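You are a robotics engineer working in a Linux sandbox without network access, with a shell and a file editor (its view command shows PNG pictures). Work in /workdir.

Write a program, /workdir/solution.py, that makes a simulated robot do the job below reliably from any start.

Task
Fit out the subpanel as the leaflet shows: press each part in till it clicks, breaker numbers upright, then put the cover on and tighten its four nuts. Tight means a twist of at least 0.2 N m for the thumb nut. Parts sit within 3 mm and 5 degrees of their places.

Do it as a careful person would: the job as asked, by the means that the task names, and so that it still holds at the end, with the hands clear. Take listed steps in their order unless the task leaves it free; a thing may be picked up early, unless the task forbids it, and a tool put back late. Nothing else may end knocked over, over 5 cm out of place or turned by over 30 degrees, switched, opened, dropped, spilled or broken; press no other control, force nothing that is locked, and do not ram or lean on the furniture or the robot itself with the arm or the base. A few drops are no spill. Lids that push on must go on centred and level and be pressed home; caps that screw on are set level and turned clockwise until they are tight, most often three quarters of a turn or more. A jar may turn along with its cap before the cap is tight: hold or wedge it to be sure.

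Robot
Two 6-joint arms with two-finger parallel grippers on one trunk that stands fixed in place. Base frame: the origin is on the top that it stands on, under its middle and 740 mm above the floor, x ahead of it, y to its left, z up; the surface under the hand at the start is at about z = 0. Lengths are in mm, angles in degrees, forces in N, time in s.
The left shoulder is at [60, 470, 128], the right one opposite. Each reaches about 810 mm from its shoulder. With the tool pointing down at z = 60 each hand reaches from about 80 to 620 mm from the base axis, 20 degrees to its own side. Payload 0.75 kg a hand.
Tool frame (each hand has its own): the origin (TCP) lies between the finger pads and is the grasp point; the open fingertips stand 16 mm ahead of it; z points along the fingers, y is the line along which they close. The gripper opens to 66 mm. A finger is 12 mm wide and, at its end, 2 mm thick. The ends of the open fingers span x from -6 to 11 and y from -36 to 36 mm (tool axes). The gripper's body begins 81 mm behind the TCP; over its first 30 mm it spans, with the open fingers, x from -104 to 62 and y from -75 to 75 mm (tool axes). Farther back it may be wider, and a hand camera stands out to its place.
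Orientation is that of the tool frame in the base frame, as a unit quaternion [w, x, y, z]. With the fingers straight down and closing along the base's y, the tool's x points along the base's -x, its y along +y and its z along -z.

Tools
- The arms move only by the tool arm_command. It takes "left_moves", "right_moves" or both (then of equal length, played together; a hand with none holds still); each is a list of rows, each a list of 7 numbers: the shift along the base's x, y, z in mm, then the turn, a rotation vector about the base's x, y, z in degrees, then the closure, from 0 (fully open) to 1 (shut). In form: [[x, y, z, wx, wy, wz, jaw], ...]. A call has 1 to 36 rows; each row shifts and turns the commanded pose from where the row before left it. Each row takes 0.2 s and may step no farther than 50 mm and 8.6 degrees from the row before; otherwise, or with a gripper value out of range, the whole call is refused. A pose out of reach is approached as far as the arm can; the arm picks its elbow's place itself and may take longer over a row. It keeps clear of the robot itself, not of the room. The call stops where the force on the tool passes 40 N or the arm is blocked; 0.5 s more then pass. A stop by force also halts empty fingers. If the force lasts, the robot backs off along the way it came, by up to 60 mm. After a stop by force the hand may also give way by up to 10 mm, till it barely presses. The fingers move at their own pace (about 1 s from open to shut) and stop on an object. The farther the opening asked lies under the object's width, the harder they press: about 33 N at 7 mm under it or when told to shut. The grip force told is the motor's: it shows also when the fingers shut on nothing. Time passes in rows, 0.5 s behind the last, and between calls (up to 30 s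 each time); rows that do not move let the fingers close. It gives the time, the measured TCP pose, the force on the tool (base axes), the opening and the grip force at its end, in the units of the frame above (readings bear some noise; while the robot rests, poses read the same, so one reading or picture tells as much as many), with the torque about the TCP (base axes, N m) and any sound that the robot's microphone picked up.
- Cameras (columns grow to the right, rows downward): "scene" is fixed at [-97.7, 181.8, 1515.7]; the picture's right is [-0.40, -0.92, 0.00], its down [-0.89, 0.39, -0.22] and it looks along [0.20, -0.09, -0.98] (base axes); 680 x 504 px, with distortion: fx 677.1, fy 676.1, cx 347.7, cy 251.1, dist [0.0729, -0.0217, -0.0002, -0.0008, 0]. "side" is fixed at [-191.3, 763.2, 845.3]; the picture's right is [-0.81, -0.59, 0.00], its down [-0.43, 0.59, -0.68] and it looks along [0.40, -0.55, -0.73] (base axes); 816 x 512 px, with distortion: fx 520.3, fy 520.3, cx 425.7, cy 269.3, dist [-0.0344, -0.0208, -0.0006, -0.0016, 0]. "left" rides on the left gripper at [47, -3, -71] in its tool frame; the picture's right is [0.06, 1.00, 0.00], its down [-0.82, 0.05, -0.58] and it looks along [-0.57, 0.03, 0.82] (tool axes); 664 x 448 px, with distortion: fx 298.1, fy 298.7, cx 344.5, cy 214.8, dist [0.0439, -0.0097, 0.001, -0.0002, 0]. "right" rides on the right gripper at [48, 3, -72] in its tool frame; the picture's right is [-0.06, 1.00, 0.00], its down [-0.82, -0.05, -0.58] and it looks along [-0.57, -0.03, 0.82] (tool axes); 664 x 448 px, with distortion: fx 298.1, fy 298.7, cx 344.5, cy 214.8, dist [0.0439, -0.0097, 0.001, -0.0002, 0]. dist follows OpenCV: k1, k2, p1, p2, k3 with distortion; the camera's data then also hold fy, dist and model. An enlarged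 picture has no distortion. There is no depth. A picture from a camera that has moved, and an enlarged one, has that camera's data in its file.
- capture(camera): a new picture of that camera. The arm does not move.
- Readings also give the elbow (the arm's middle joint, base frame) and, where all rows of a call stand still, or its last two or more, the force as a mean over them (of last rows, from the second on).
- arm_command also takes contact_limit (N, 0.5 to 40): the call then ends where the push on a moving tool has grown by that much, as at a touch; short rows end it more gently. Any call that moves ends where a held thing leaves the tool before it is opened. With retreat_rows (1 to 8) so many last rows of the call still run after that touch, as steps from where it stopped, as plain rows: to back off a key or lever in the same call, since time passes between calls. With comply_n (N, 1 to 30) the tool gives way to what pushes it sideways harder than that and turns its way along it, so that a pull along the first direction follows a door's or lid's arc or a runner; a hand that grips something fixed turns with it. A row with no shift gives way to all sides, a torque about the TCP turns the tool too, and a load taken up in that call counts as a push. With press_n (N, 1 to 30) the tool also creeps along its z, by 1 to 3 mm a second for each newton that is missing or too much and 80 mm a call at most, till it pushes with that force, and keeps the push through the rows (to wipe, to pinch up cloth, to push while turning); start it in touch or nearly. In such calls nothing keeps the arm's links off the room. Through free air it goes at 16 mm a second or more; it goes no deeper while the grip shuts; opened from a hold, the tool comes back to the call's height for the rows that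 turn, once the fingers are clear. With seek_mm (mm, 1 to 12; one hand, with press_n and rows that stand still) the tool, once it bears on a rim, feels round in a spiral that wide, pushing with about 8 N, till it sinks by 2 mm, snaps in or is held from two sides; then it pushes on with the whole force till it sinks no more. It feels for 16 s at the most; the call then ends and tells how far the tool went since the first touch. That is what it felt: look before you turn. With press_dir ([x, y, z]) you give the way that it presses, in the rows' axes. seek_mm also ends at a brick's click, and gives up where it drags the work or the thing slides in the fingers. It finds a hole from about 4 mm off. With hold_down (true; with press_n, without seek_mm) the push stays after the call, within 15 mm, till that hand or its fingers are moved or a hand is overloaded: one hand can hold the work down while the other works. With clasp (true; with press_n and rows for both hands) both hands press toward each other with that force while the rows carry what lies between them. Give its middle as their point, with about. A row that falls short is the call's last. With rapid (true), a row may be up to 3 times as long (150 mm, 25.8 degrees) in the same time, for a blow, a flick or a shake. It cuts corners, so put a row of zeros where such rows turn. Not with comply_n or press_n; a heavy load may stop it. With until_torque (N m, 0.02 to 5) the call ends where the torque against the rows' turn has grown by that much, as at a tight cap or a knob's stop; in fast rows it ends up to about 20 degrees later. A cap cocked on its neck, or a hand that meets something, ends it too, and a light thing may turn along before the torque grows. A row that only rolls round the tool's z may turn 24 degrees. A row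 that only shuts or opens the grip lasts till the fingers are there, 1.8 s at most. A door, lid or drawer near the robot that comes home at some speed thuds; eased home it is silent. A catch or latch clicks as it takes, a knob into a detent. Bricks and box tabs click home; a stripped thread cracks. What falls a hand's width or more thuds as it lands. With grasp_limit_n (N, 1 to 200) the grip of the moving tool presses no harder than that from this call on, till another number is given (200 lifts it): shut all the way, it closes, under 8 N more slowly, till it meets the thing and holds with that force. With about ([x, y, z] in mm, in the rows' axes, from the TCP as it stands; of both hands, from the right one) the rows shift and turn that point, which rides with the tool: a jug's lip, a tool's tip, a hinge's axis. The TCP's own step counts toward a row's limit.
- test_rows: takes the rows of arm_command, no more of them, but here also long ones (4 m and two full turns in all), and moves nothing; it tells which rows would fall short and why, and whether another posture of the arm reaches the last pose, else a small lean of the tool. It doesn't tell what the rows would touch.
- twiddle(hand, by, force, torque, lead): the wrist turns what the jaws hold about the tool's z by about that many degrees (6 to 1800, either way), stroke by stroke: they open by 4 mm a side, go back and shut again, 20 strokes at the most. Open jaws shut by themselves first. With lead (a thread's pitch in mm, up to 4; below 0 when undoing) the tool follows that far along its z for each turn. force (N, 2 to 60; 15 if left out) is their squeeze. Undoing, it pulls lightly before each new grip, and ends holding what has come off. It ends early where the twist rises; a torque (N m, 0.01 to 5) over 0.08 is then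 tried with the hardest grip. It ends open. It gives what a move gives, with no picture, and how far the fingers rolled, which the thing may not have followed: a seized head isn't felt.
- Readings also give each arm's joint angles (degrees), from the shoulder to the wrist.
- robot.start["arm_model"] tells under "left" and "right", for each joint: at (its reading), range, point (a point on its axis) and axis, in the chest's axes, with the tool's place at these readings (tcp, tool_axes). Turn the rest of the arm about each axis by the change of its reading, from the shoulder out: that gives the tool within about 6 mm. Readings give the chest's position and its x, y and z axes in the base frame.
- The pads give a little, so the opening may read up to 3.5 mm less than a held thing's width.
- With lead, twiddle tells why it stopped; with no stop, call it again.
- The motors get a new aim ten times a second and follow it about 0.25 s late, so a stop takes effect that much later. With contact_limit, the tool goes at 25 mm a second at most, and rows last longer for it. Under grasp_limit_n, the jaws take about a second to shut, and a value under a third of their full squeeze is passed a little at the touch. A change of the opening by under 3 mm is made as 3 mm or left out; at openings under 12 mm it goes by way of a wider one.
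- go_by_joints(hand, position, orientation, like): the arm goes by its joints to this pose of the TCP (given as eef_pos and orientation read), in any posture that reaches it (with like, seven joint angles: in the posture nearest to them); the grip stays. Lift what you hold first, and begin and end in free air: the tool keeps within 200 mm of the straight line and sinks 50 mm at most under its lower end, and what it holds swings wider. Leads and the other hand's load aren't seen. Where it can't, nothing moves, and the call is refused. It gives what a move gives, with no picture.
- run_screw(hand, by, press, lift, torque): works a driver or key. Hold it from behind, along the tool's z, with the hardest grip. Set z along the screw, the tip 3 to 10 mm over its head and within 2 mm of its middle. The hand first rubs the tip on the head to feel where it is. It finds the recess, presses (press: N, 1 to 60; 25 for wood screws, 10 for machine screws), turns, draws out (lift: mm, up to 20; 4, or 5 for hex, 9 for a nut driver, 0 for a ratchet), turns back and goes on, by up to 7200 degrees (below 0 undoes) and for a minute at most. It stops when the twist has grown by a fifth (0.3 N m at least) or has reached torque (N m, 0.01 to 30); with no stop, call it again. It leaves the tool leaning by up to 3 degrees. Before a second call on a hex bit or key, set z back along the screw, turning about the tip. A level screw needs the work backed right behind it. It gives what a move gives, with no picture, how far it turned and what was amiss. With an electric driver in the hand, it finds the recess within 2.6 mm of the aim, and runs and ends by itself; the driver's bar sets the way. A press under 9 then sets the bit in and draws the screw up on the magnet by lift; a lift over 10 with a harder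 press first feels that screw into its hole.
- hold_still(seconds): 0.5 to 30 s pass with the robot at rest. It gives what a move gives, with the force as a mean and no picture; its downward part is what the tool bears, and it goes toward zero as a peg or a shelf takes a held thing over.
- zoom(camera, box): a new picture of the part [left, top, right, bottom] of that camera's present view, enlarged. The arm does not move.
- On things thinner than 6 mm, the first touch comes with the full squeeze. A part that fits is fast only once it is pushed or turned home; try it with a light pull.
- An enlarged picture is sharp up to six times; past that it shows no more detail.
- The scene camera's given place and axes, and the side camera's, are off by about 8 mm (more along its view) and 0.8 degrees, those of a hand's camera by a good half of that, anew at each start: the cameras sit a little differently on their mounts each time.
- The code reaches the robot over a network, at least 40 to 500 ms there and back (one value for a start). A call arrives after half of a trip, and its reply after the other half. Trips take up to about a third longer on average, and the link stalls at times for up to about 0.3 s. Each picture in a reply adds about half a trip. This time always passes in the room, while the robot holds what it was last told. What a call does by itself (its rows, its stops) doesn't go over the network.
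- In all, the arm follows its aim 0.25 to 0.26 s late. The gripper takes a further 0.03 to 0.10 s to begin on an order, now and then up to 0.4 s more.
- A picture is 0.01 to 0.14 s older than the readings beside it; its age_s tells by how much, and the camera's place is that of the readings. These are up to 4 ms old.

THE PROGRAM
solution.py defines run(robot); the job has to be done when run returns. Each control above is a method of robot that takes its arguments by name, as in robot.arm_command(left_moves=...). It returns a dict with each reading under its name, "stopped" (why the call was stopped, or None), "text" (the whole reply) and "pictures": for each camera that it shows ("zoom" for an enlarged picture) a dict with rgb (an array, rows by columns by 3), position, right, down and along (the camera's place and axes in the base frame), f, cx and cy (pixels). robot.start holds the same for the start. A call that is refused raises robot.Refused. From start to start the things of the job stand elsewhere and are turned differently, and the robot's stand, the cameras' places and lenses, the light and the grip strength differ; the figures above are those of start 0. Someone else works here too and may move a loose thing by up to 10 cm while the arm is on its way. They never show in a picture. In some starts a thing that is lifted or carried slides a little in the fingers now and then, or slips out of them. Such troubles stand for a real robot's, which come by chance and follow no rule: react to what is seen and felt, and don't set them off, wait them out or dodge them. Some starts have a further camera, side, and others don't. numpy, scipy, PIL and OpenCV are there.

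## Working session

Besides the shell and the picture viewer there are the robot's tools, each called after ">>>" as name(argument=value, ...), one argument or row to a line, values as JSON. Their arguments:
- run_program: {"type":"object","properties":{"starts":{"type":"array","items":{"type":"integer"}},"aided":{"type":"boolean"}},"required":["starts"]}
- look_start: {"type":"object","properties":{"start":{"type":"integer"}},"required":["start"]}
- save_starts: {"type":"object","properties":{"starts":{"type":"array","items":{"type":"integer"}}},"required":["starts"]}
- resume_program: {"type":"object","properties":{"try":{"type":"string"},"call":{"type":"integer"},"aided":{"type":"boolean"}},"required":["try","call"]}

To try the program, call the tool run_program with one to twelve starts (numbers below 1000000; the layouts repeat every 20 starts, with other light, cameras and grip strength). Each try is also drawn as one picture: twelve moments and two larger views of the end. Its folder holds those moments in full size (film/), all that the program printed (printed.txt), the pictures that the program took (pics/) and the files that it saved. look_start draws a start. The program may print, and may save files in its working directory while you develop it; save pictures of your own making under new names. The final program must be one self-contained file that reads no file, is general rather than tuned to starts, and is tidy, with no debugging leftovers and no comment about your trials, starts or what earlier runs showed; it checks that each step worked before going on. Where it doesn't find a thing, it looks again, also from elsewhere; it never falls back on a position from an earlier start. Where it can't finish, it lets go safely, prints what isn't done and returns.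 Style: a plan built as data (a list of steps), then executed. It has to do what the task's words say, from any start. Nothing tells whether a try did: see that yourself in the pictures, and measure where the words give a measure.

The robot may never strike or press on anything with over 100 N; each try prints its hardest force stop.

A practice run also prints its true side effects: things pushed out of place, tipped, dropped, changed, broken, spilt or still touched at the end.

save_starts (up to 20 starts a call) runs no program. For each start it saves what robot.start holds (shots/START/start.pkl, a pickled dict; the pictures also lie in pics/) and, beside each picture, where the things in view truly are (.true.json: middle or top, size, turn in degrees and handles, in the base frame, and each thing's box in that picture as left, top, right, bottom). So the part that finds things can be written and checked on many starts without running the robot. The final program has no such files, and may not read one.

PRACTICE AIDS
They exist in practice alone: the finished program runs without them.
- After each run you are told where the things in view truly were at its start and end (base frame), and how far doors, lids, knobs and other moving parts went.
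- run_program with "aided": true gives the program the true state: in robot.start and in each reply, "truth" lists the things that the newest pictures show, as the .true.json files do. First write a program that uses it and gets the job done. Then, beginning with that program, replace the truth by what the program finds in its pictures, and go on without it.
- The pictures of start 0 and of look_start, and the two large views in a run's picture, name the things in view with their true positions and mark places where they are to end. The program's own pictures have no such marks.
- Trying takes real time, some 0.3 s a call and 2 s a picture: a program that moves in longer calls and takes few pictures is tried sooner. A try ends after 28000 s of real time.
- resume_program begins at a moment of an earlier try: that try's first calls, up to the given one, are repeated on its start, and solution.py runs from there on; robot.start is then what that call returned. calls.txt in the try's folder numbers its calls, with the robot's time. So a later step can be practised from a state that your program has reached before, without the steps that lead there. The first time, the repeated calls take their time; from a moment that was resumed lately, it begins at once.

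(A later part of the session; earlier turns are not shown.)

```bash
cd /workdir; cat src/c_find.py src/d_arm.py
```

```text
# ---------------------------------------------------------------- finding things

@lru_cache(None)
def top_view(kind):
    """The kind seen from above: the size of a cell, and for each height and colour the cells that show it."""
    points = kind.shape.points
    cell = max(2.0, np.ptp(points[:, :2], axis=0).max() / 50)
    n = int(np.linalg.norm(points[:, :2], axis=1).max() / cell) + 4
    x, y = (a.ravel() for a in np.mgrid[-n:n + 1, -n:n + 1] * cell)
    eye = np.array([0.01, 0.01, 1e4])
    depth, solid, _ = kind.shape.cast(eye, unit(np.c_[x, y, 0 * x] - eye))
    hit = np.isfinite(depth)
    keys = np.c_[np.round((eye[2] - depth[hit]) / (2 * cell)) * 2 * cell, kind.shape.colours[solid[hit]]]
    patches = []
    for key in np.unique(keys, axis=0):
        mask = np.zeros(len(x), np.float32)
        mask[hit] = (keys == key).all(1)
        if mask.sum() > 0.03 * hit.sum():
            patches.append((key[0], tone(key[1:]), mask.reshape(2 * n + 1, -1)))
    return cell, patches


@lru_cache(16)
def table_tone(picture):
    """How far the picture's light and colour cast shift the tone of the wooden top."""
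    off = picture.tones(1.2)[::4, ::4].reshape(-1, 3) - tone(WOOD)
    wooden = (np.abs(off) < (0.45, 0.15, 0.2)).all(1)
    return np.median(off[wooden], axis=0) if wooden.sum() > 50 else np.zeros(3)


def resembles(picture, points, colour):
    """How like the tone colour the picture is at these points of the base frame, from 0 to 1."""
    pixels = picture.pixels(points)
    off = picture.sample(picture.tones(1.2), pixels) - table_tone(picture) - colour
    spread = (0.45, 0.2, 0.25) + np.abs(colour) * (0, 0.35, 0.35)
    return (picture.inside(pixels) * np.exp(-((off / spread) ** 2).sum(-1))).astype(np.float32)


def suspects(pictures, kind, area, yaws):
    """The places in the area (x from, to, y from, to) whose colours look most like the kind from above."""
    cell, patches = top_view(kind)
    n = len(patches[0][2]) // 2
    x, y = np.mgrid[area[0] - n * cell:area[1] + n * cell:cell, area[2] - n * cell:area[3] + n * cell:cell]
    whole = sum(mask for _, _, mask in patches)
    ring = cv2.dilate(whole, np.ones((7, 7))) - cv2.dilate(whole, np.ones((3, 3)))
    layers = []
    for z, colour, mask in patches:
        alike = np.max([resembles(picture, np.stack([x, y, z + 0 * x], -1), colour) for picture in pictures], 0)
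        share = np.sqrt(mask.sum()) / sum(np.sqrt(m.sum()) for _, _, m in patches)
        layers.append((alike, share * (mask / mask.sum() - 0.7 * ring / ring.sum())))
    scores = np.array([sum(cv2.filter2D(alike, -1, cv2.warpAffine(mask, spin, mask.shape)) for alike, mask in layers)
                       for spin in (cv2.getRotationMatrix2D((n, n), yaw, 1) for yaw in yaws)])
    best = scores.max(0) * (x >= area[0]) * (x <= area[1]) * (y >= area[2]) * (y <= area[3])
    peaks = np.argwhere((best == cv2.dilate(best, np.ones((9, 9)))) & (best > 0.1))
    peaks = sorted(map(tuple, peaks), key=lambda p: -best[p])[:25]
    return [level(x[p], y[p], yaws[scores[:, p[0], p[1]].argmax()]) for p in peaks]


def measure(picture, kind, T, others=(), spread=(8, 8, 0.3, 0.2, 0.2, 8), reaches=(8, 5, 3, 2)):
    """Fits a thing that is near the pose T to the picture: its pose and the share of its edges that are seen."""
    back = inv(picture.place)
    scene = [(shape, back @ place) for shape, place in others]
    found, score, _ = fit(picture, kind.shape, back @ T, spread, scene, back[:3, 2], reaches)
    return picture.place @ found, score


def footprint(shape, T):
    return cv2.convexHull(apply(T, shape.points)[:, :2].astype(np.float32))


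def apart(one, other):
    """The gap between two footprints; 0 if they meet."""
    if cv2.intersectConvexConvex(one, other)[0] > 0:
        return 0.0
    return -max(cv2.pointPolygonTest(a, tuple(map(float, point)), True)
                for a, b in ((one, other), (other, one)) for point in b[:, 0])


def overlaps(shape, T, others):
    mine = footprint(shape, T)
    return any(cv2.intersectConvexConvex(mine, footprint(*other))[0] > 0.25 * cv2.contourArea(mine) for other in others)


def hue_match(picture, kind, T):
    """How well the hues of the thing's top faces agree with the picture, from 0 to 1."""
    cell, patches = top_view(kind)
    matches, weights = [], []
    for z, colour, mask in patches:
        cells = (np.argwhere(mask) - len(mask) // 2) * cell
        points = apply(T, np.c_[cells, np.full(len(cells), z)])
        matches.append(np.percentile(resembles(picture, points, colour), 70))
        weights.append(np.sqrt(len(cells)) * (0.2 + np.linalg.norm(colour[1:])))
    return np.average(matches, weights=weights)


def in_view(picture, kind, T, others=()):
    """The share of a thing that lies in the picture and behind none of the others."""
    back = inv(picture.place)
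    points = apply(back @ T, kind.shape.points[::len(kind.shape.points) // 60 + 1])
    depth, _ = trace([(shape, back @ place) for shape, place in others], unit(points), back[:3, 2])
    return np.mean(picture.inside(picture.project(points)) & (depth > np.linalg.norm(points, axis=1)) & (points[:, 2] > 0))


def find(pictures, kind, area, others=(), count=1):
    """Up to count things of the kind that stand on the table within the area, as (score, pose), the surest first."""
    step = 4 if top_view(kind)[0] > 2 else 12
    yaws = np.arange(-40, 41, step) if kind.faces_robot else np.arange(0, kind.period or 1, step)
    trials, tried = [], 0
    for guess in suspects(pictures, kind, area, yaws):
        if tried == count + 3 or overlaps(kind.shape, guess, others):
            continue
        picture = max(pictures, key=lambda p: in_view(p, kind, guess) * p.focal[0] ** 0.05)
        if in_view(picture, kind, guess, others) < 0.45:
            continue
        tried += 1
        scale = picture.focal[0] / np.linalg.norm(picture.place[:3, 3] - guess[:3, 3])
        first = int(np.clip(3 * top_view(kind)[0] * scale, 5, 24))
        for flip in (0, 180) if kind.period == 360 and not kind.faces_robot else (0,):
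            T, score = measure(picture, kind, guess @ level(0, 0, flip), others, (10, 10, 1.5, 0.5, 0.5, 10),
                               (first, first * 2 // 3, 5, 3, 2, 2))
            trials.append((score * hue_match(picture, kind, T), level(T[0, 3], T[1, 3], yaw_of(T))))
    found = []
    for score, T in sorted(trials, key=lambda trial: -trial[0]):
        if not overlaps(kind.shape, T, [*others, *((kind.shape, place) for _, place in found)]):
            found.append((score, T))
    return found[:count]


# ---------------------------------------------------------------- the arms

DOWN = pose(rotation=np.diag([-1.0, 1.0, -1.0]))
OPEN, TIP = 66.0, 16.0
FINGER = (48, 48, 50)
STIFFNESS = np.array([1.4, 4.7, 4.4, 0.9, 1.3, 0.42])  # N m for a degree by which a joint trails its command


def finger_section(z, opening, side):
    """The four corners of a finger's cross-section at z along the tool."""
    back = TIP - z
    return [(x, side * (opening / 2 + 0.078 * back + y), z)
            for y in (0, min(1.5 + 0.274 * back, 22)) for x in (-1.4 - 0.319 * back, 8.5 + 0.226 * back + 7 * (z < -43))]


@lru_cache(64)
def finger_shape(opening):
    spans = ((TIP, -28, 1), (-28, -40, 0), (-40, -46, 0), (-46, -70, 0))
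    return Shape([(np.array(finger_section(a, opening, side) + finger_section(b, opening, side)), FINGER, weight)
                  for side in (1, -1) for a, b, weight in spans], spacing=2.0)


@lru_cache(64)
def hand_points(opening):
    """Points on the outside of the fingers, the camera and the gripper's body, in the tool frame."""
    sections = np.array([finger_section(z, opening, side) for z in np.r_[TIP:-75:-7] for side in (1, -1)])
    fingers = np.vstack([sections.reshape(-1, 3), (sections[:, 0::2] + sections[:, 1::2]).reshape(-1, 3) / 2])
    body = np.mgrid[-100:58:5j, -71:71:5j, -77:-170:3j].reshape(3, -1).T
    return np.vstack([fingers, body, [(60, y, -62) for y in (-20, 0, 20)]])


class Chain:
    """The kinematics of one arm."""

    STRETCH = 598.0

    def __init__(self, model, chest):
        self.real = [j for j, axis in enumerate(model["axis"]) if np.any(axis)]
        self.axes, self.points = unit(np.array(model["axis"])[self.real]), np.array(model["point"])[self.real]
        self.rest, self.range = np.array(model["at"])[self.real], np.array(model["range"])[self.real]
        self.chest, self.tool = chest, pose(model["tcp"], square(model["tool_axes"]))
        self.shoulder, self.wrist = apply(chest, self.points[1]), apply(inv(self.tool), self.points[4])

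    def forward(self, q):
        """The tool's pose, and how it shifts and turns for a degree of each joint."""
        T, axes, points = self.chest, [], []
        turns = Rotation.from_rotvec(self.axes * (q - self.rest)[:, None], degrees=True).as_matrix()
        for axis, point, R in zip(self.axes, self.points, turns):
            axes.append(T[:3, :3] @ axis)
            points.append(apply(T, point))
            T = T @ pose(point - R @ point, R)
        T = T @ self.tool
        return T, np.c_[np.radians(np.cross(axes, T[:3, 3] - np.array(points))), axes].T

    def solve(self, goal, q):
        for _ in range(20):
            T, J = self.forward(q)
            miss = gap(T, goal)
            if np.abs(miss).max() < 0.005:
                break
            step = np.linalg.solve(J.T @ J + 1e-3 * np.eye(6), J.T @ miss)
            q = q + step * min(1, 25 / np.abs(step).max())
        return q

    def span(self, goal):
        return np.linalg.norm(apply(goal, self.wrist) - self.shoulder)

    def joints(self, goal):
        """Joint angles for a pose with the elbow up, or None if it is out of reach."""
        if not 170 < self.span(goal) <= self.STRETCH:
            return None
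        now, then = self.points[4] - self.points[1], apply(goal, self.wrist) - self.shoulder
        swing = np.degrees(np.arctan2(then[1], then[0]) - np.arctan2(now[1], now[0])) * self.axes[0, 2]
        q = np.array([self.rest[0] + swing, 20, 80, 0, 80, 0])
        T, J = self.forward(q)
        q[5] = gap(T, goal)[3:] @ J[3:, 5]
        q = (self.solve(goal, q) + 180) % 360 - 180
        inside = np.all(q > self.range[:, 0] + 4) and np.all(q < self.range[:, 1] - 4) and abs(q[3]) < 90
        return q if inside and np.abs(gap(self.forward(q)[0], goal)).max() < 0.1 else None

    def leaned(self, goal, most=50):
        """The pose, with the wrist leaning back to the shoulder as far as it has to for the arm to reach."""
        across = unit(np.cross(goal[:3, 3] - self.shoulder, (0, 0, 1)))
        leans = [pose(goal[:3, 3], turn(across * a) @ goal[:3, :3]) for a in np.arange(0, most, 0.5)]
        return next((T for T in leans if self.span(T) <= self.STRETCH), leans[-1])


class Failed(Exception):
    """A move or a step did not work."""


class Arm:
    """One arm. Its true joint angles are its readings plus offsets. Friction keeps each joint behind its
    command by a lead of sag + drag while it moves up and sag - drag while it moves down; both are learnt."""

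    def __init__(self, robot, side):
        start = robot.start
        self.robot, self.side, self.sign = robot, side, 1 if side == "left" else -1
        self.chain = Chain(start["arm_model"][side], pose(start["chest position"], square(start["chest axes"])))
        self.q, self.opening, self.jaw = self.chain.rest, start[side + "_grip_width"], OPEN
        self.offsets, self.base = np.zeros(6), np.eye(4)
        self.told_mount = inv(self.chain.forward(self.q)[0]) @ Picture(start["pictures"][side]).place
        self.mount = self.told_mount
        self.aim, self.aim_known, self.reply, self.clicks, self.holding = self.q, False, start, 0, 0.0
        self.leads = np.array([[0, 0.25], [-0.95, 0.6], [-0.5, 0.45], [0, 0.1], [0, 0.15], [0, 0.25]], float)
        self.doubt = np.tile(np.diag([0.3, 0.1]) ** 2, (6, 1, 1))

    def placed(self, q):
        """The true pose of the tool at these readings."""
        return self.base @ self.chain.forward(q + self.offsets)[0]

    @property
    def tool(self):
        return self.placed(self.q)

    def joints(self, goal):
        """The readings at which the tool truly has this pose, or None."""
        q = self.chain.joints(inv(self.base) @ goal)
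        return None if q is None else q - self.offsets

    def leaned(self, goal):
        return self.base @ self.chain.leaned(inv(self.base) @ goal)

    def load(self, q):
        """Sag and drag of the shoulder grow with the reach."""
        return np.array([1, abs(self.chain.forward(q)[1][2, 1]) / 7, 1, 1, 1, 1])

    def lead(self, q, direction=0):
        return self.load(q) * (self.leads[:, 0] + self.leads[:, 1] * direction)

    def rates(self, point):
        """How a point that rides with the tool shifts and turns for a degree of each joint."""
        J = self.chain.forward(self.q + self.offsets)[1]
        J[:3] += np.radians(np.cross(J[3:].T, self.tool[:3, :3] @ point)).T
        return J

    @property
    def force(self):
        return np.array(self.reply.get(self.side + "_mean force", self.reply[self.side + "_force"]))

    def read(self, reply):
        self.reply, self.opening = reply, reply[self.side + "_grip_width"]
        self.clicks += any(line.startswith("heard") and "snap" in line for line in reply["text"].splitlines())
        w, x, y, z = reply[self.side + "_orientation"]
        told = pose(reply[self.side + "_eef_pos"], Rotation.from_quat((x, y, z, w)).as_matrix())
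        q = np.array(reply[self.side + "_joint angles"])[self.chain.real]
        T, J = self.chain.forward(q)
        self.q = q + np.linalg.solve(J.T @ J + 2 * np.eye(6), J.T @ gap(T, told))
        return reply

    def look(self):
        picture = Picture(self.robot.capture(camera=self.side)["pictures"][self.side])
        self.q = self.chain.solve(picture.place @ inv(self.told_mount), self.q)
        picture.place = self.tool @ self.mount
        return picture

    def fingers(self):
        return finger_shape(round(self.opening * 2) / 2), self.tool

    def reset(self, goal):
        """Goes to a pose in free air by a call that also makes the commanded pose known again."""
        q = self.needed(self.leaned(goal))
        self.aim = q + self.lead(q)
        T = self.chain.forward(self.aim)[0]
        x, y, z, w = Rotation.from_matrix(T[:3, :3]).as_quat()
        self.read(self.robot.go_by_joints(hand=self.side, position=T[:3, 3].tolist(), orientation=[w, x, y, z],
                                          like=self.reply[self.side + "_joint angles"]))
        self.aim_known = not self.reply["stopped"]
        LOG("reset", self.aim - self.q, gap(goal, self.tool))  #DBG

    def send(self, aims, **options):
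        """Plays joint commands, one to a row. Returns why the arm stopped short, or None."""
        for first in range(0, len(aims), 36):
            poses = [self.chain.forward(q)[0] for q in [self.aim, *aims[first:first + 36]]]
            rows = [[*map(float, gap(a, b)), 1 - self.jaw / OPEN] for a, b in zip(poses, poses[1:])]
            self.read(self.robot.arm_command(**{self.side + "_moves": rows}, **options))
            self.aim = aims[first:first + 36][-1]
            stopped = self.reply["stopped"]
            if stopped:
                self.aim, self.aim_known = self.q + self.lead(self.q), False
            if self.holding and self.opening < self.holding - 4:
                self.holding = 0.0
                raise Failed(f"the {self.side} hand lost what it held")
            if stopped:
                return stopped
        return None

    def learn(self, before, asked):
        """Updates sag and drag from where the joints came to rest after a move."""
        moved, lead, (T, J) = self.q - before, self.aim - self.q, self.chain.forward(self.q)
        if self.chain.span(T) > 565:  # nearly stretched, the elbow may lag with hardly any effect on the tool
            idle = np.linalg.svd(J * np.array([[1], [1], [1], [5], [5], [5]]))[2][-1]
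            lead -= idle / idle[2] * (lead - self.lead(self.q, np.sign(asked)))[2]
        lead /= self.load(self.q)
        wander = 0.04 + np.array([0, 0.012, 0.008, 0, 0.003, 0]) * np.abs(moved[1:3]).sum()
        for j in range(6):
            self.doubt[j] += np.diag([wander[j], 0.4 * wander[j]]) ** 2
            h = np.array([1, np.sign(asked[j])])
            surprise, variance = lead[j] - h @ self.leads[j], h @ self.doubt[j] @ h + 0.13 ** 2
            if h[1] and surprise ** 2 < 2 + 9 * variance and (moved[j] * h[1] > 0.12 or surprise * h[1] > 0):
                gain = self.doubt[j] @ h / variance
                self.leads[j] += gain * surprise
                self.leads[j, 1] = np.clip(self.leads[j, 1], 0.05, 1.5)
                self.doubt[j] -= np.outer(gain, h @ self.doubt[j])

    def follow(self, path, speed=45.0, free=True, spin=7.8, **options):
        """Moves through these readings, at most speed mm and spin degrees a row, and eases into the last.
        free says that nothing should be in the way."""
        before, aims, points = self.q, [], [self.q, *path]
        asked = np.where(np.abs(points[-1] - points[-2]) > 0.05, points[-1] - points[-2], 0)
        held = (asked == 0) & (np.abs(points[-1] - self.q) < 0.05)
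        fine = np.vstack([np.linspace(a, b, 7)[1:] for a, b in zip(points, points[1:])])
        fine = np.vstack([self.aim, *(q + np.where(held, self.aim - self.q, self.lead(q, np.sign(asked))) for q in fine)])
        poses = [self.chain.forward(q)[0] for q in fine]
        gaps = np.array([gap(a, b) for a, b in zip(poses, poses[1:])])
        rows = np.maximum(np.linalg.norm(gaps[:, :3], axis=1) / speed, np.linalg.norm(gaps[:, 3:], axis=1) / spin)
        clock = np.r_[0, np.cumsum(rows + 1e-9)]
        ease = [t for t in clock[-1] - np.array([0.55, 0.15]) if t > 0.1] + [clock[-1]]
        for t in [*np.linspace(0, ease[0], int(np.ceil(ease[0])) + 1)[1:], *ease[1:]]:
            aims.append(np.array([np.interp(t, clock, column) for column in fine.T]))
        stopped = self.send(aims, **options, **({"rapid": True} if spin > 8 else {}))
        if free and stopped:
            raise Failed(stopped)
        if free and self.aim_known:
            self.learn(before, asked)
        return stopped

    def line(self, start, goal):
        """Readings along a straight line between two poses of about the same turn."""
        way = gap(start, goal)
        shares = np.linspace(0, 1, int(np.linalg.norm(way[:3]) / 30) + 2)[1:]
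        poses = [pose(start[:3, 3] + s * way[:3], turn(s * way[3:]) @ start[:3, :3]) for s in shares]
        return [self.needed(self.leaned(T)) for T in poses]

    def needed(self, goal):
        q = self.joints(goal)
        if q is None:
            raise Failed(f"the {self.side} arm can't reach {goal[:3, 3].round()}")
        return q

    def slide(self, goal, **options):
        self.follow(self.line(self.tool, goal), **options)

    def rise(self, by, **options):
        """Goes straight up into free air."""
        goal = shifted(self.tool, 0, 0, by)
        self.slide(goal, **options)
        if not self.aim_known:
            self.reset(goal)

    def travel(self, goal, height, speed=45.0, straight=False):
        """Goes up to the height, across and down to the goal. In a wide swing it draws the hand in."""
        here = self.tool
        above = shifted(goal, 0, 0, max(height - goal[2, 3], 0))
        path = self.line(here, shifted(here, 0, 0, height - here[2, 3])) if here[2, 3] < height - 3 else []
        first, last = path[-1] if path else self.q, self.needed(self.leaned(above))
        ends = np.array([self.placed(first)[:3, 3], self.placed(last)[:3, 3]])
        for share in np.linspace(0, 1, int(np.linalg.norm(ends[1] - ends[0]) / 50) + 2)[1:-1]:
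            q = first + share * (last - first)
            T = self.placed(q)
            spot = ends[0] + share * (ends[1] - ends[0])
            out = (spot - self.chain.shoulder) * (1, 1, 0)
            if not straight:
                spot = T[:3, 3] - unit(out) * np.clip(np.linalg.norm(out) - 400, 0, 2 * abs(last[0] - first[0])) \
                    * np.sin(np.pi * share)
            path.append(self.chain.solve(inv(self.base) @ self.leaned(pose(spot, T[:3, :3])), q + self.offsets) - self.offsets)
        self.follow(path + [last] + (self.line(above, goal) if goal[2, 3] < height else []), speed)

    def settle(self, goal, within, point=(0, 0, 0), tries=6):
        """Nudges the joints till a point that rides with the tool is within (shifts and turns) of where the goal
        has it. Joints stick and slip, so each nudge moves only those that are worth the scatter."""
        for attempt in range(tries + 1):
            miss = gap(self.tool @ pose(point), goal @ pose(point)) / within
            LOG("settle", self.side, miss * within)  #DBG
            if np.abs(miss).max() < 1 or attempt == tries:
                return miss * within
            J, choices = self.rates(point) / np.array(within)[:, None], []
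            for chosen in np.array(list(np.ndindex((2,) * 6)), bool)[1:]:
                step = np.zeros(6)
                step[chosen] = np.linalg.lstsq(J[:, chosen], miss, rcond=None)[0]
                scatter = 0.1 + np.maximum(0.2 - np.abs(step), 0) + (0, 0.15 * (step[1] < 0), 0, 0, 0, 0)
                cost = ((miss - J @ step) ** 2).sum() + ((J * scatter)[:, chosen] ** 2).sum() + 0.02 * step @ step
                choices.append((cost, step))
            self.follow([self.q + min(choices, key=lambda choice: choice[0])[1]])

    def push(self, newtons, point, direction=(0, 0, -1)):
        """Presses at a point that rides with the tool, by commanding each joint ahead as far as its share of the
        force bends it. With no force the arm only takes its load off."""
        bend = np.degrees(self.rates(point)[:3].T @ direction) * newtons / 1000 / STIFFNESS
        aim = self.q + self.lead(self.q, np.clip(bend / 0.2, -1, 1)) + bend
        way = gap(self.chain.forward(self.aim)[0], self.chain.forward(aim)[0])
        return self.send([*np.linspace(self.aim, aim, int(np.linalg.norm(way[:3]) / 8) + 3)[1:], aim, aim, aim])

    def grip(self, opening):
        self.jaw, self.holding = float(np.clip(opening, 0, OPEN)), 0.0
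        self.send([self.aim])


def fit_fingers(picture, mount):
    """The hand camera's true place on the gripper, from the open fingers in its picture."""
    told, shape, trials = inv(mount), finger_shape(OPEN), []
    for depth in (-8, 0, 8):
        T = sweep(picture, shape, told @ pose((0, 0, depth)), 40, up=-told[:3, 2], step=3)
        trials.append(fit(picture, shape, pose(T[:3, 3], told[:3, :3]), (5, 5, 5, 0.5, 0.5, 0.5), up=-told[:3, 2],
                          reaches=(20, 14, 8, 5, 3, 3), pivot=mount[:3, 3], prior=told))
    T, score, _ = max(trials, key=lambda trial: trial[1])
    return inv(T), score


def calibrate(arms, views, panel, mounts):
    """Sets the arms' joint offsets and camera mounts so that all views of the panel agree; returns its pose.
    A view is (arm, readings, the panel's pose in the camera's frame, the covariance of that pose)."""
    spread = np.tile([1, 1, 1, 2.5, 1.5, 3, 0.6, 0.6, 0.8, 0.4, 0.4, 0.4, 0.7, 0.7, 1, 0.2, 0.2, 0.01], len(arms))
    floor = np.diag([0.15, 0.15, 0.15, 0.05, 0.05, 0.04]) ** 2
    weights = [np.linalg.cholesky(np.linalg.inv(0.25 * covariance + floor)).T for *_, covariance in views]

    def misses(x):
        for arm, values, mount in zip(arms, (x[3:] * spread).reshape(len(arms), -1), mounts):
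            arm.offsets, arm.mount = values[:6], mount @ nudge(values[6:12])
            arm.base = pose(arm.chain.shoulder) @ nudge(values[12:]) @ pose(-arm.chain.shoulder)
        back = inv(level(*x[:3]))
        return np.concatenate([x[3:], *(weight @ six(back @ arm.placed(q) @ arm.mount @ T)
                                        for (arm, q, T, _), weight in zip(views, weights))])

    x = np.r_[panel[:2, 3], yaw_of(panel), np.zeros(len(spread))]
    x = least_squares(misses, x, loss="soft_l1", f_scale=2, ftol=1e-4, diff_step=None).x
    LOG("calib", x[:3], (x[3:] * spread).reshape(len(arms), -1), np.abs(misses(x)[len(spread):]).reshape(-1, 6).max(1))  #DBG
    misses(x)
    return level(*x[:3])
```

```bash
cd /workdir; sed -n 1,290p src/e_job.py
```

```text
# ---------------------------------------------------------------- the job

TABLE = (30, 680, -700, 700)
CRUISE = 185.0
TIGHT = 0.27  # N m
SEARCH = [(0, 0), (0, 0), (0, -1.5), (0, 1.5), (1.5, 0), (-1.5, 0), (0, 0), (-1.5, -1.5), (1.5, 1.5), (1.5, -1.5), (-1.5, 1.5)]
LOOSE = (0.3, 3, 3, 6, 1, 1)
TILTS = (0, 8, 16, 24, 34, 45)
WAYS = [(False, 0), (False, 8), (False, 16), (True, 0), (True, 8), (False, 24), (True, 16), (True, 24),
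        (False, 34), (True, 34), (False, 45), (True, 45)]
STOCK = [(COVER, 1), (DOUBLE_BREAKER, 1), (RED_BREAKER, 3), (BLUE_BREAKER, 2), (YELLOW_BREAKER, 1),
         (GROUND_BAR, 1), (BUSHING, 3), (LUG_COVER, 2), (NEUTRAL_BAR, 1), (NUT, 4)]
VIEWPOINTS = [(-20, 60, 210, -30, (0, 0)), (-60, 110, 140, -80, (0, 8)), (20, 100, 130, -130, (10, 0)),
              (10, 60, 150, -175, (-10, -8)), (-20, 30, 130, -90, (-12, 0)), (-70, 60, 135, -20, (10, 10)),
              (-10, 30, 140, 30, (0, -10))]


@dataclass(eq=False)
class Thing:
    kind: Kind
    pose: np.ndarray
    fitted: bool = False


@dataclass
class Option:
    """A way to hold a thing that has the given pose: grasp is the tool's pose in the thing's frame."""
    cost: float
    pose: np.ndarray
    grasp: np.ndarray

    @property
    def tool(self):
        return self.pose @ self.grasp


@dataclass
class Load:
    """A thing in a hand: its pose in the tool's frame, and how far off the camera's fit of that pose lies."""
    arm: Arm
    thing: Thing
    grasp: np.ndarray
    held: np.ndarray
    clicks: int
    bias: np.ndarray = field(default_factory=lambda: np.eye(4))

    @property
    def pose(self):
        return self.arm.tool @ self.held

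    @property
    def point(self):
        return self.held[:3, 3]

    def tool_for(self, place, *shift):
        return shifted(place @ inv(self.held), *(shift or (0, 0, 0)))


def grasp(kind, spin, tilt):
    """The tool's pose in the frame of a thing that it holds, turned by spin and tilted about the closing line."""
    height = kind.grip + 4 * np.cos(np.radians(tilt)) + 6 * abs(np.sin(np.radians(tilt)))
    pads = level(kind.handle, 0, 90 + spin, height) @ DOWN @ pose(rotation=turn(0, tilt, 0))
    return pads @ pose((-kind.centre, 0, 4 - TIP))


class Job:
    def __init__(self, robot):
        self.robot = robot
        self.arms = [Arm(robot, "left"), Arm(robot, "right")]
        self.things, self.panel, self.views, self.mounts = [], None, [], []
        self.scene_fix, self.load, self.placed = np.eye(4), None, {}
        columns = [(*arm.chain.shoulder[:2], radius, 0, top, BLACK, 0) for arm in self.arms
                   for radius, top in ((108, 22), (68, 200))]
        self.frame = Shape(drums=columns + [(0, 0, 50, 0, 70, BLACK, 0), (-10, 0, 35, 0, 400, BLACK, 0)], spacing=10)

    def scene(self, but=None):
        return [(thing.kind.shape, thing.pose) for thing in self.things if thing is not but]

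    # -------- looking

    def park(self, arm, far=False):
        spot = level(60, 730 * arm.sign, 90 * arm.sign, 330) if far else level(330, 500 * arm.sign, 0, 280)
        arm.travel(spot @ DOWN, 280)

    def overview(self, area=TABLE):
        """Pictures of the area from the scene camera: the whole view and enlarged parts of it."""
        whole = Picture(self.robot.capture(camera="scene")["pictures"]["scene"])
        points = whole.pixels(np.mgrid[area[0]:area[1]:12j, area[2]:area[3]:24j, 30:31].reshape(3, -1).T)
        pictures, size = [whole], whole.size / 2.6
        for corner in np.mgrid[0:1:3j, 0:1:3j].reshape(2, -1).T * (whole.size - size):
            if (np.abs(points - corner - size / 2) < 0.4 * size).all(1).any():
                reply = self.robot.zoom(camera="scene", box=np.r_[corner, corner + size].round().astype(int).tolist())
                pictures.append(Picture(reply["pictures"]["zoom"]))
        for picture in pictures:
            picture.place = self.scene_fix @ picture.place
        return pictures

    def align_scene(self, pictures):
        """Corrects the scene camera's given place so that it sees the panel where the hands do."""
        picture = max(pictures, key=lambda p: in_view(p, PANEL, self.panel.pose) * p.focal[0] ** 0.2)
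        told = inv(picture.place) @ self.panel.pose
        T = sweep(picture, PANEL.shape, told, 0.035 * picture.focal[0], (-1.5, 0, 1.5), step=3)
        T, score, _ = fit(picture, PANEL.shape, T, (8, 8, 12, 0.8, 0.8, 0.8), reaches=(8, 5, 3, 2),
                          pivot=inv(told)[:3, 3], prior=told)
        LOG("align", score, six(self.panel.pose @ inv(T) @ inv(picture.place)))  #DBG
        if score > 0.4:
            self.scene_fix = self.panel.pose @ inv(T) @ inv(picture.place)
            for picture in pictures:
                picture.place = self.scene_fix @ picture.place

    def take_stock(self, pictures):
        for kind, count in STOCK:
            missing = count - sum(thing.kind is kind for thing in self.things)
            if missing:
                found = find(pictures, kind, TABLE, self.scene(), missing)
                LOG("stock", kind.name, [(round(s, 2), six(T)[[0, 1, 5]].round(1).tolist()) for s, T in found])  #DBG
                self.things += [Thing(kind, T) for score, T in found if score > 0.2]

    def view_panel(self, arm, reach):
        """Adds a view of the panel to those that calibrate the arms; returns where it shows the panel."""
        picture = arm.look()
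        back = inv(picture.place)
        others = [(shape, back @ T) for shape, T in [*self.scene(self.panel), arm.fingers()]]
        T = sweep(picture, PANEL.shape, back @ self.panel.pose, reach, (-6, -3, 0, 3, 6), others, step=3)
        T, score, covariance = fit(picture, PANEL.shape, T, (20, 20, 20, 5, 5, 5), others, reaches=(16, 12, 8, 5, 3, 2))
        LOG("view", arm.side, round(score, 2), six(picture.place @ T))  #DBG
        if score > 0.5:
            self.views.append((arm, arm.q, T, covariance))
        return score > 0.5

    def get_ready(self):
        for arm in self.arms:
            arm.reset(shifted(arm.tool, 0, 0, 20))
            arm.travel(level(290, 470 * arm.sign, 0, 260) @ DOWN, 260)
            self.park(arm, far=True)
        pictures = self.overview()
        for kind in (PANEL, LEAFLET):
            self.things += [Thing(kind, T, True) for score, T in find(pictures, kind, TABLE, self.scene()) if score > 0.3]
        self.panel = self.things[0]
        for arm in self.arms:
            self.park(arm)
            mount, score = fit_fingers(arm.look(), arm.mount)
            LOG("fingers", arm.side, score, six(inv(arm.mount) @ mount))  #DBG
            arm.mount = mount
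            self.mounts.append(mount)
        for arm in self.arms:
            for k, (x, y, z, yaw, lean) in enumerate(VIEWPOINTS):
                place = level(x, y * arm.sign, yaw * arm.sign, z) @ pose(rotation=turn(lean[0] * arm.sign, lean[1], 0))
                arm.travel(arm.leaned(self.panel.pose @ place @ DOWN), 0)
                if self.view_panel(arm, 90 if k == 0 else 45) and k == 0:
                    self.panel.pose = calibrate(self.arms, self.views, self.panel.pose, self.mounts)
            self.panel.pose = calibrate(self.arms, self.views, self.panel.pose, self.mounts)
            self.park(arm)
        self.align_scene(pictures)
        self.take_stock(pictures)

    # -------- choosing holds

    def room(self, tool, opening, but, tips=True):
        """How far the hand, with or without its fingertips, stays from everything but that thing."""
        points = hand_points(round(opening))
        points = apply(tool, points if tips else points[points[:, 2] < 5])
        near = [(shape, T) for shape, T in [*self.scene(but), (self.frame, np.eye(4))]
                if len(shape.colours) > 5 or shape is LEAFLET.shape or np.linalg.norm(T[:2, 3] - tool[:2, 3]) < 200]
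        return min(points[:, 2].min() + 6, *(shape.distance(apply(inv(T), points)) for shape, T in near))

    def options(self, arm, thing, place, tilt, slack):
        """The best hold with this tilt on the thing at that place, for each grasp that it can't lose by symmetry."""
        kind, best = thing.kind, {}
        for spin in np.arange(0, 360, 180 if kind.period else 15):
            key = spin if kind.period == 360 else 0
            option = Option(0, place @ level(0, 0, spin - key), grasp(kind, key, tilt))
            swings = (-35, 35) if kind is NUT and place[2, 3] > RIM else (0,)
            span = max(arm.chain.span(option.pose @ level(0, 0, swing) @ option.grasp) for swing in swings)
            room = self.room(option.tool, kind.width + slack, thing) if span < Chain.STRETCH else 0
            option.cost = 0.3 * max(12 - room, 0) + 0.1 * max(span - 570, 0)
            if room > 1.5 and option.cost < best.get(key, Option(np.inf, 0, 0)).cost:
                q = arm.joints(option.tool)
                if q is not None:
                    above = self.room(shifted(option.tool, 0, 0, 9), kind.width + slack, thing)
                    option.cost += (q[5] / 120) ** 2 + max(12 - above, 0)
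                    best[key] = min(option, best.get(key, option), key=lambda choice: choice.cost)
        return best

    def holds(self, arm, thing, start, end, tilt):
        """The best pair of holds (at start, at end) with which this arm can carry the thing, or None."""
        ends = self.options(arm, thing, end, tilt, 8)
        starts = self.options(arm, thing, start, tilt, 16) if ends else {}
        pairs = [(starts[key], ends[key]) for key in starts if key in ends]
        return min(pairs, key=lambda pair: pair[0].cost + pair[1].cost, default=None)

    def free_spots(self, thing, arms):
        """Places on the table, clear of everything else, that these arms reach best."""
        outlines = [footprint(*other) for other in self.scene(thing)]
        outlines += [footprint(Shape(drums=[(*drum, BLACK, 0)]), np.eye(4)) for drum in self.frame.drums]
        spots = []
        for x, y in np.mgrid[80:500:15, -560:560:15].reshape(2, -1).T:
            span = max(np.hypot(*(arm.chain.shoulder[:2] - (x, y))) for arm in arms)
            for yaw in (0, 90) if span < 640 and thing.kind.period else (0,) if span < 640 else ():
                corners = footprint(thing.kind.shape, level(x, y, yaw))[:, 0]
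                room = -max(cv2.pointPolygonTest(outline, (float(a), float(b)), True)
                            for outline in outlines for a, b in [*corners[::len(corners) // 5 + 1], (x, y)])
                if room > 18:
                    spots.append((max(span, 450) + 2 * max(50 - room, 0) + 0.1 * yaw, level(x, y, yaw)))
        return [T for _, T in sorted(spots, key=lambda spot: spot[0])]

    def route(self, things, goal):
        """The next carry that brings one of the things toward the goal: thing, arm, hold at the start, hold at
        the end, and whether that end is the goal. What no arm can carry all the way goes by a spot on the table."""
        finishes = lru_cache(None)(lambda size: [(arm, tilt) for arm in self.arms for tilt in {size, -size}
                                                 if self.options(arm, things[0], goal, tilt, 8)])
        for relay, size in WAYS:
            if not relay:
                direct = [(thing, arm, *pair, True) for thing in things for arm, tilt in finishes(size)
                          if (pair := self.holds(arm, thing, thing.pose, goal, tilt))]
                if direct:
                    return min(direct, key=lambda hop: hop[2].cost + hop[3].cost)
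            for first in TILTS if relay and finishes(size) and things[0].kind is not COVER else ():
                starts = [(min(hold.cost for hold in holds.values()), thing, arm, tilt)
                          for thing in things for arm in self.arms for tilt in {first, -first}
                          if (holds := self.options(arm, thing, thing.pose, tilt, 16))]
                for _, thing, arm, tilt in sorted(starts, key=lambda start: start[0]):
                    for last, last_tilt in finishes(size):
                        for spot in self.free_spots(thing, (arm, last))[:40:4]:
                            pair = self.holds(arm, thing, thing.pose, spot, tilt)
                            if pair and self.holds(last, thing, spot, goal, last_tilt):
                                return thing, arm, *pair, False
        raise Failed(f"no way to carry the {things[0].kind.name}")

    # -------- picking and putting down

    def use(self, arm):
        for other in self.arms:
            if other is not arm and other.sign * other.tool[1, 3] < 400:
                self.park(other)

    def spot(self, arm, thing):
        """Measures a thing on the table with the hand's camera."""
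        picture, kind = arm.look(), thing.kind
        others = [*self.scene(thing), arm.fingers()]
        T, score = measure(picture, kind, thing.pose, others, (8, 8, 0.7, 0.3, 0.3, 8), (18, 12, 8, 5, 3, 2))
        LOG("spot", kind.name, score, hue_match(picture, kind, T), six(inv(thing.pose) @ T))  #DBG
        if score < 0.45:
            raise Failed(f"the {kind.name} is not where it was")
        thing.pose = level(T[0, 3], T[1, 3], yaw_of(T) if kind.period else yaw_of(thing.pose))

    def pick(self, arm, thing, hold):
        """Takes hold of a thing on the table."""
        kind = thing.kind
        self.use(arm)
        arm.jaw, thing.pose = OPEN, hold.pose
        arm.travel(arm.leaned(shifted(hold.tool, 0, 0, max(60, 115 - hold.tool[2, 3]))), CRUISE)
        self.spot(arm, thing)
        goal = thing.pose @ hold.grasp
        arm.jaw = min(kind.width + 16, OPEN)
        arm.slide(shifted(goal, 0, 0, 24))
        arm.settle(shifted(goal, 0, 0, 24), (2, 2, 5, 2, 2, 2), (0, 0, TIP), 3)
        arm.slide(shifted(goal, 0, 0, 1), speed=10)
        if arm.tool[2, 3] > goal[2, 3] + 5 and arm.force[2] > 5:
            raise Failed(f"something is in the way at the {kind.name}")
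        arm.settle(goal, (1.5, 1.5, 1.5, 2, 2, 2), (0, 0, TIP), 3)
        arm.grip(0)
        LOG("gripped", kind.name, arm.opening, six(inv(goal) @ arm.tool))  #DBG
        if not -4 < arm.opening - kind.width < 3:
            raise Failed(f"the fingers missed the {kind.name}")
        arm.holding = arm.opening
        load, picture = Load(arm, thing, hold.grasp, inv(arm.tool) @ thing.pose, arm.clicks), arm.look()
        self.load = load
        load.held[1, 3] = inv(hold.grasp)[1, 3]
        before = load.held  #DBG
        standing, score = self.fit_load(load, picture, (0.3, 1.5, 0.05, 0.05, 0.05, 1))
        load.held = standing if score > 0.4 else load.held
        loose, score = self.fit_load(load, picture, LOOSE)
        load.bias = inv(load.held) @ loose if score > 0.4 else load.bias
        LOG("standing", score, six(inv(before) @ load.held), six(load.bias))  #DBG
        return load

    def fit_load(self, load, picture, spread):
        arm, kind, back = load.arm, load.thing.kind, inv(picture.place)
        others = [(shape, back @ T) for shape, T in [*self.scene(load.thing), arm.fingers()]]
        spread = (*spread[:5], spread[5] if kind.period else 0.01)
        T, score, _ = fit(picture, kind.shape, back @ load.pose @ load.bias, spread, others, back[:3, 2],
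                          (14, 10, 6, 4, 3, 2), (kind.handle, 0, kind.grip + 4))
        return inv(arm.tool) @ picture.place @ T, score

    def check_load(self, load):
        """Looks whether the thing has slid in the fingers."""
        seen, score = self.fit_load(load, load.arm.look(), LOOSE)
```

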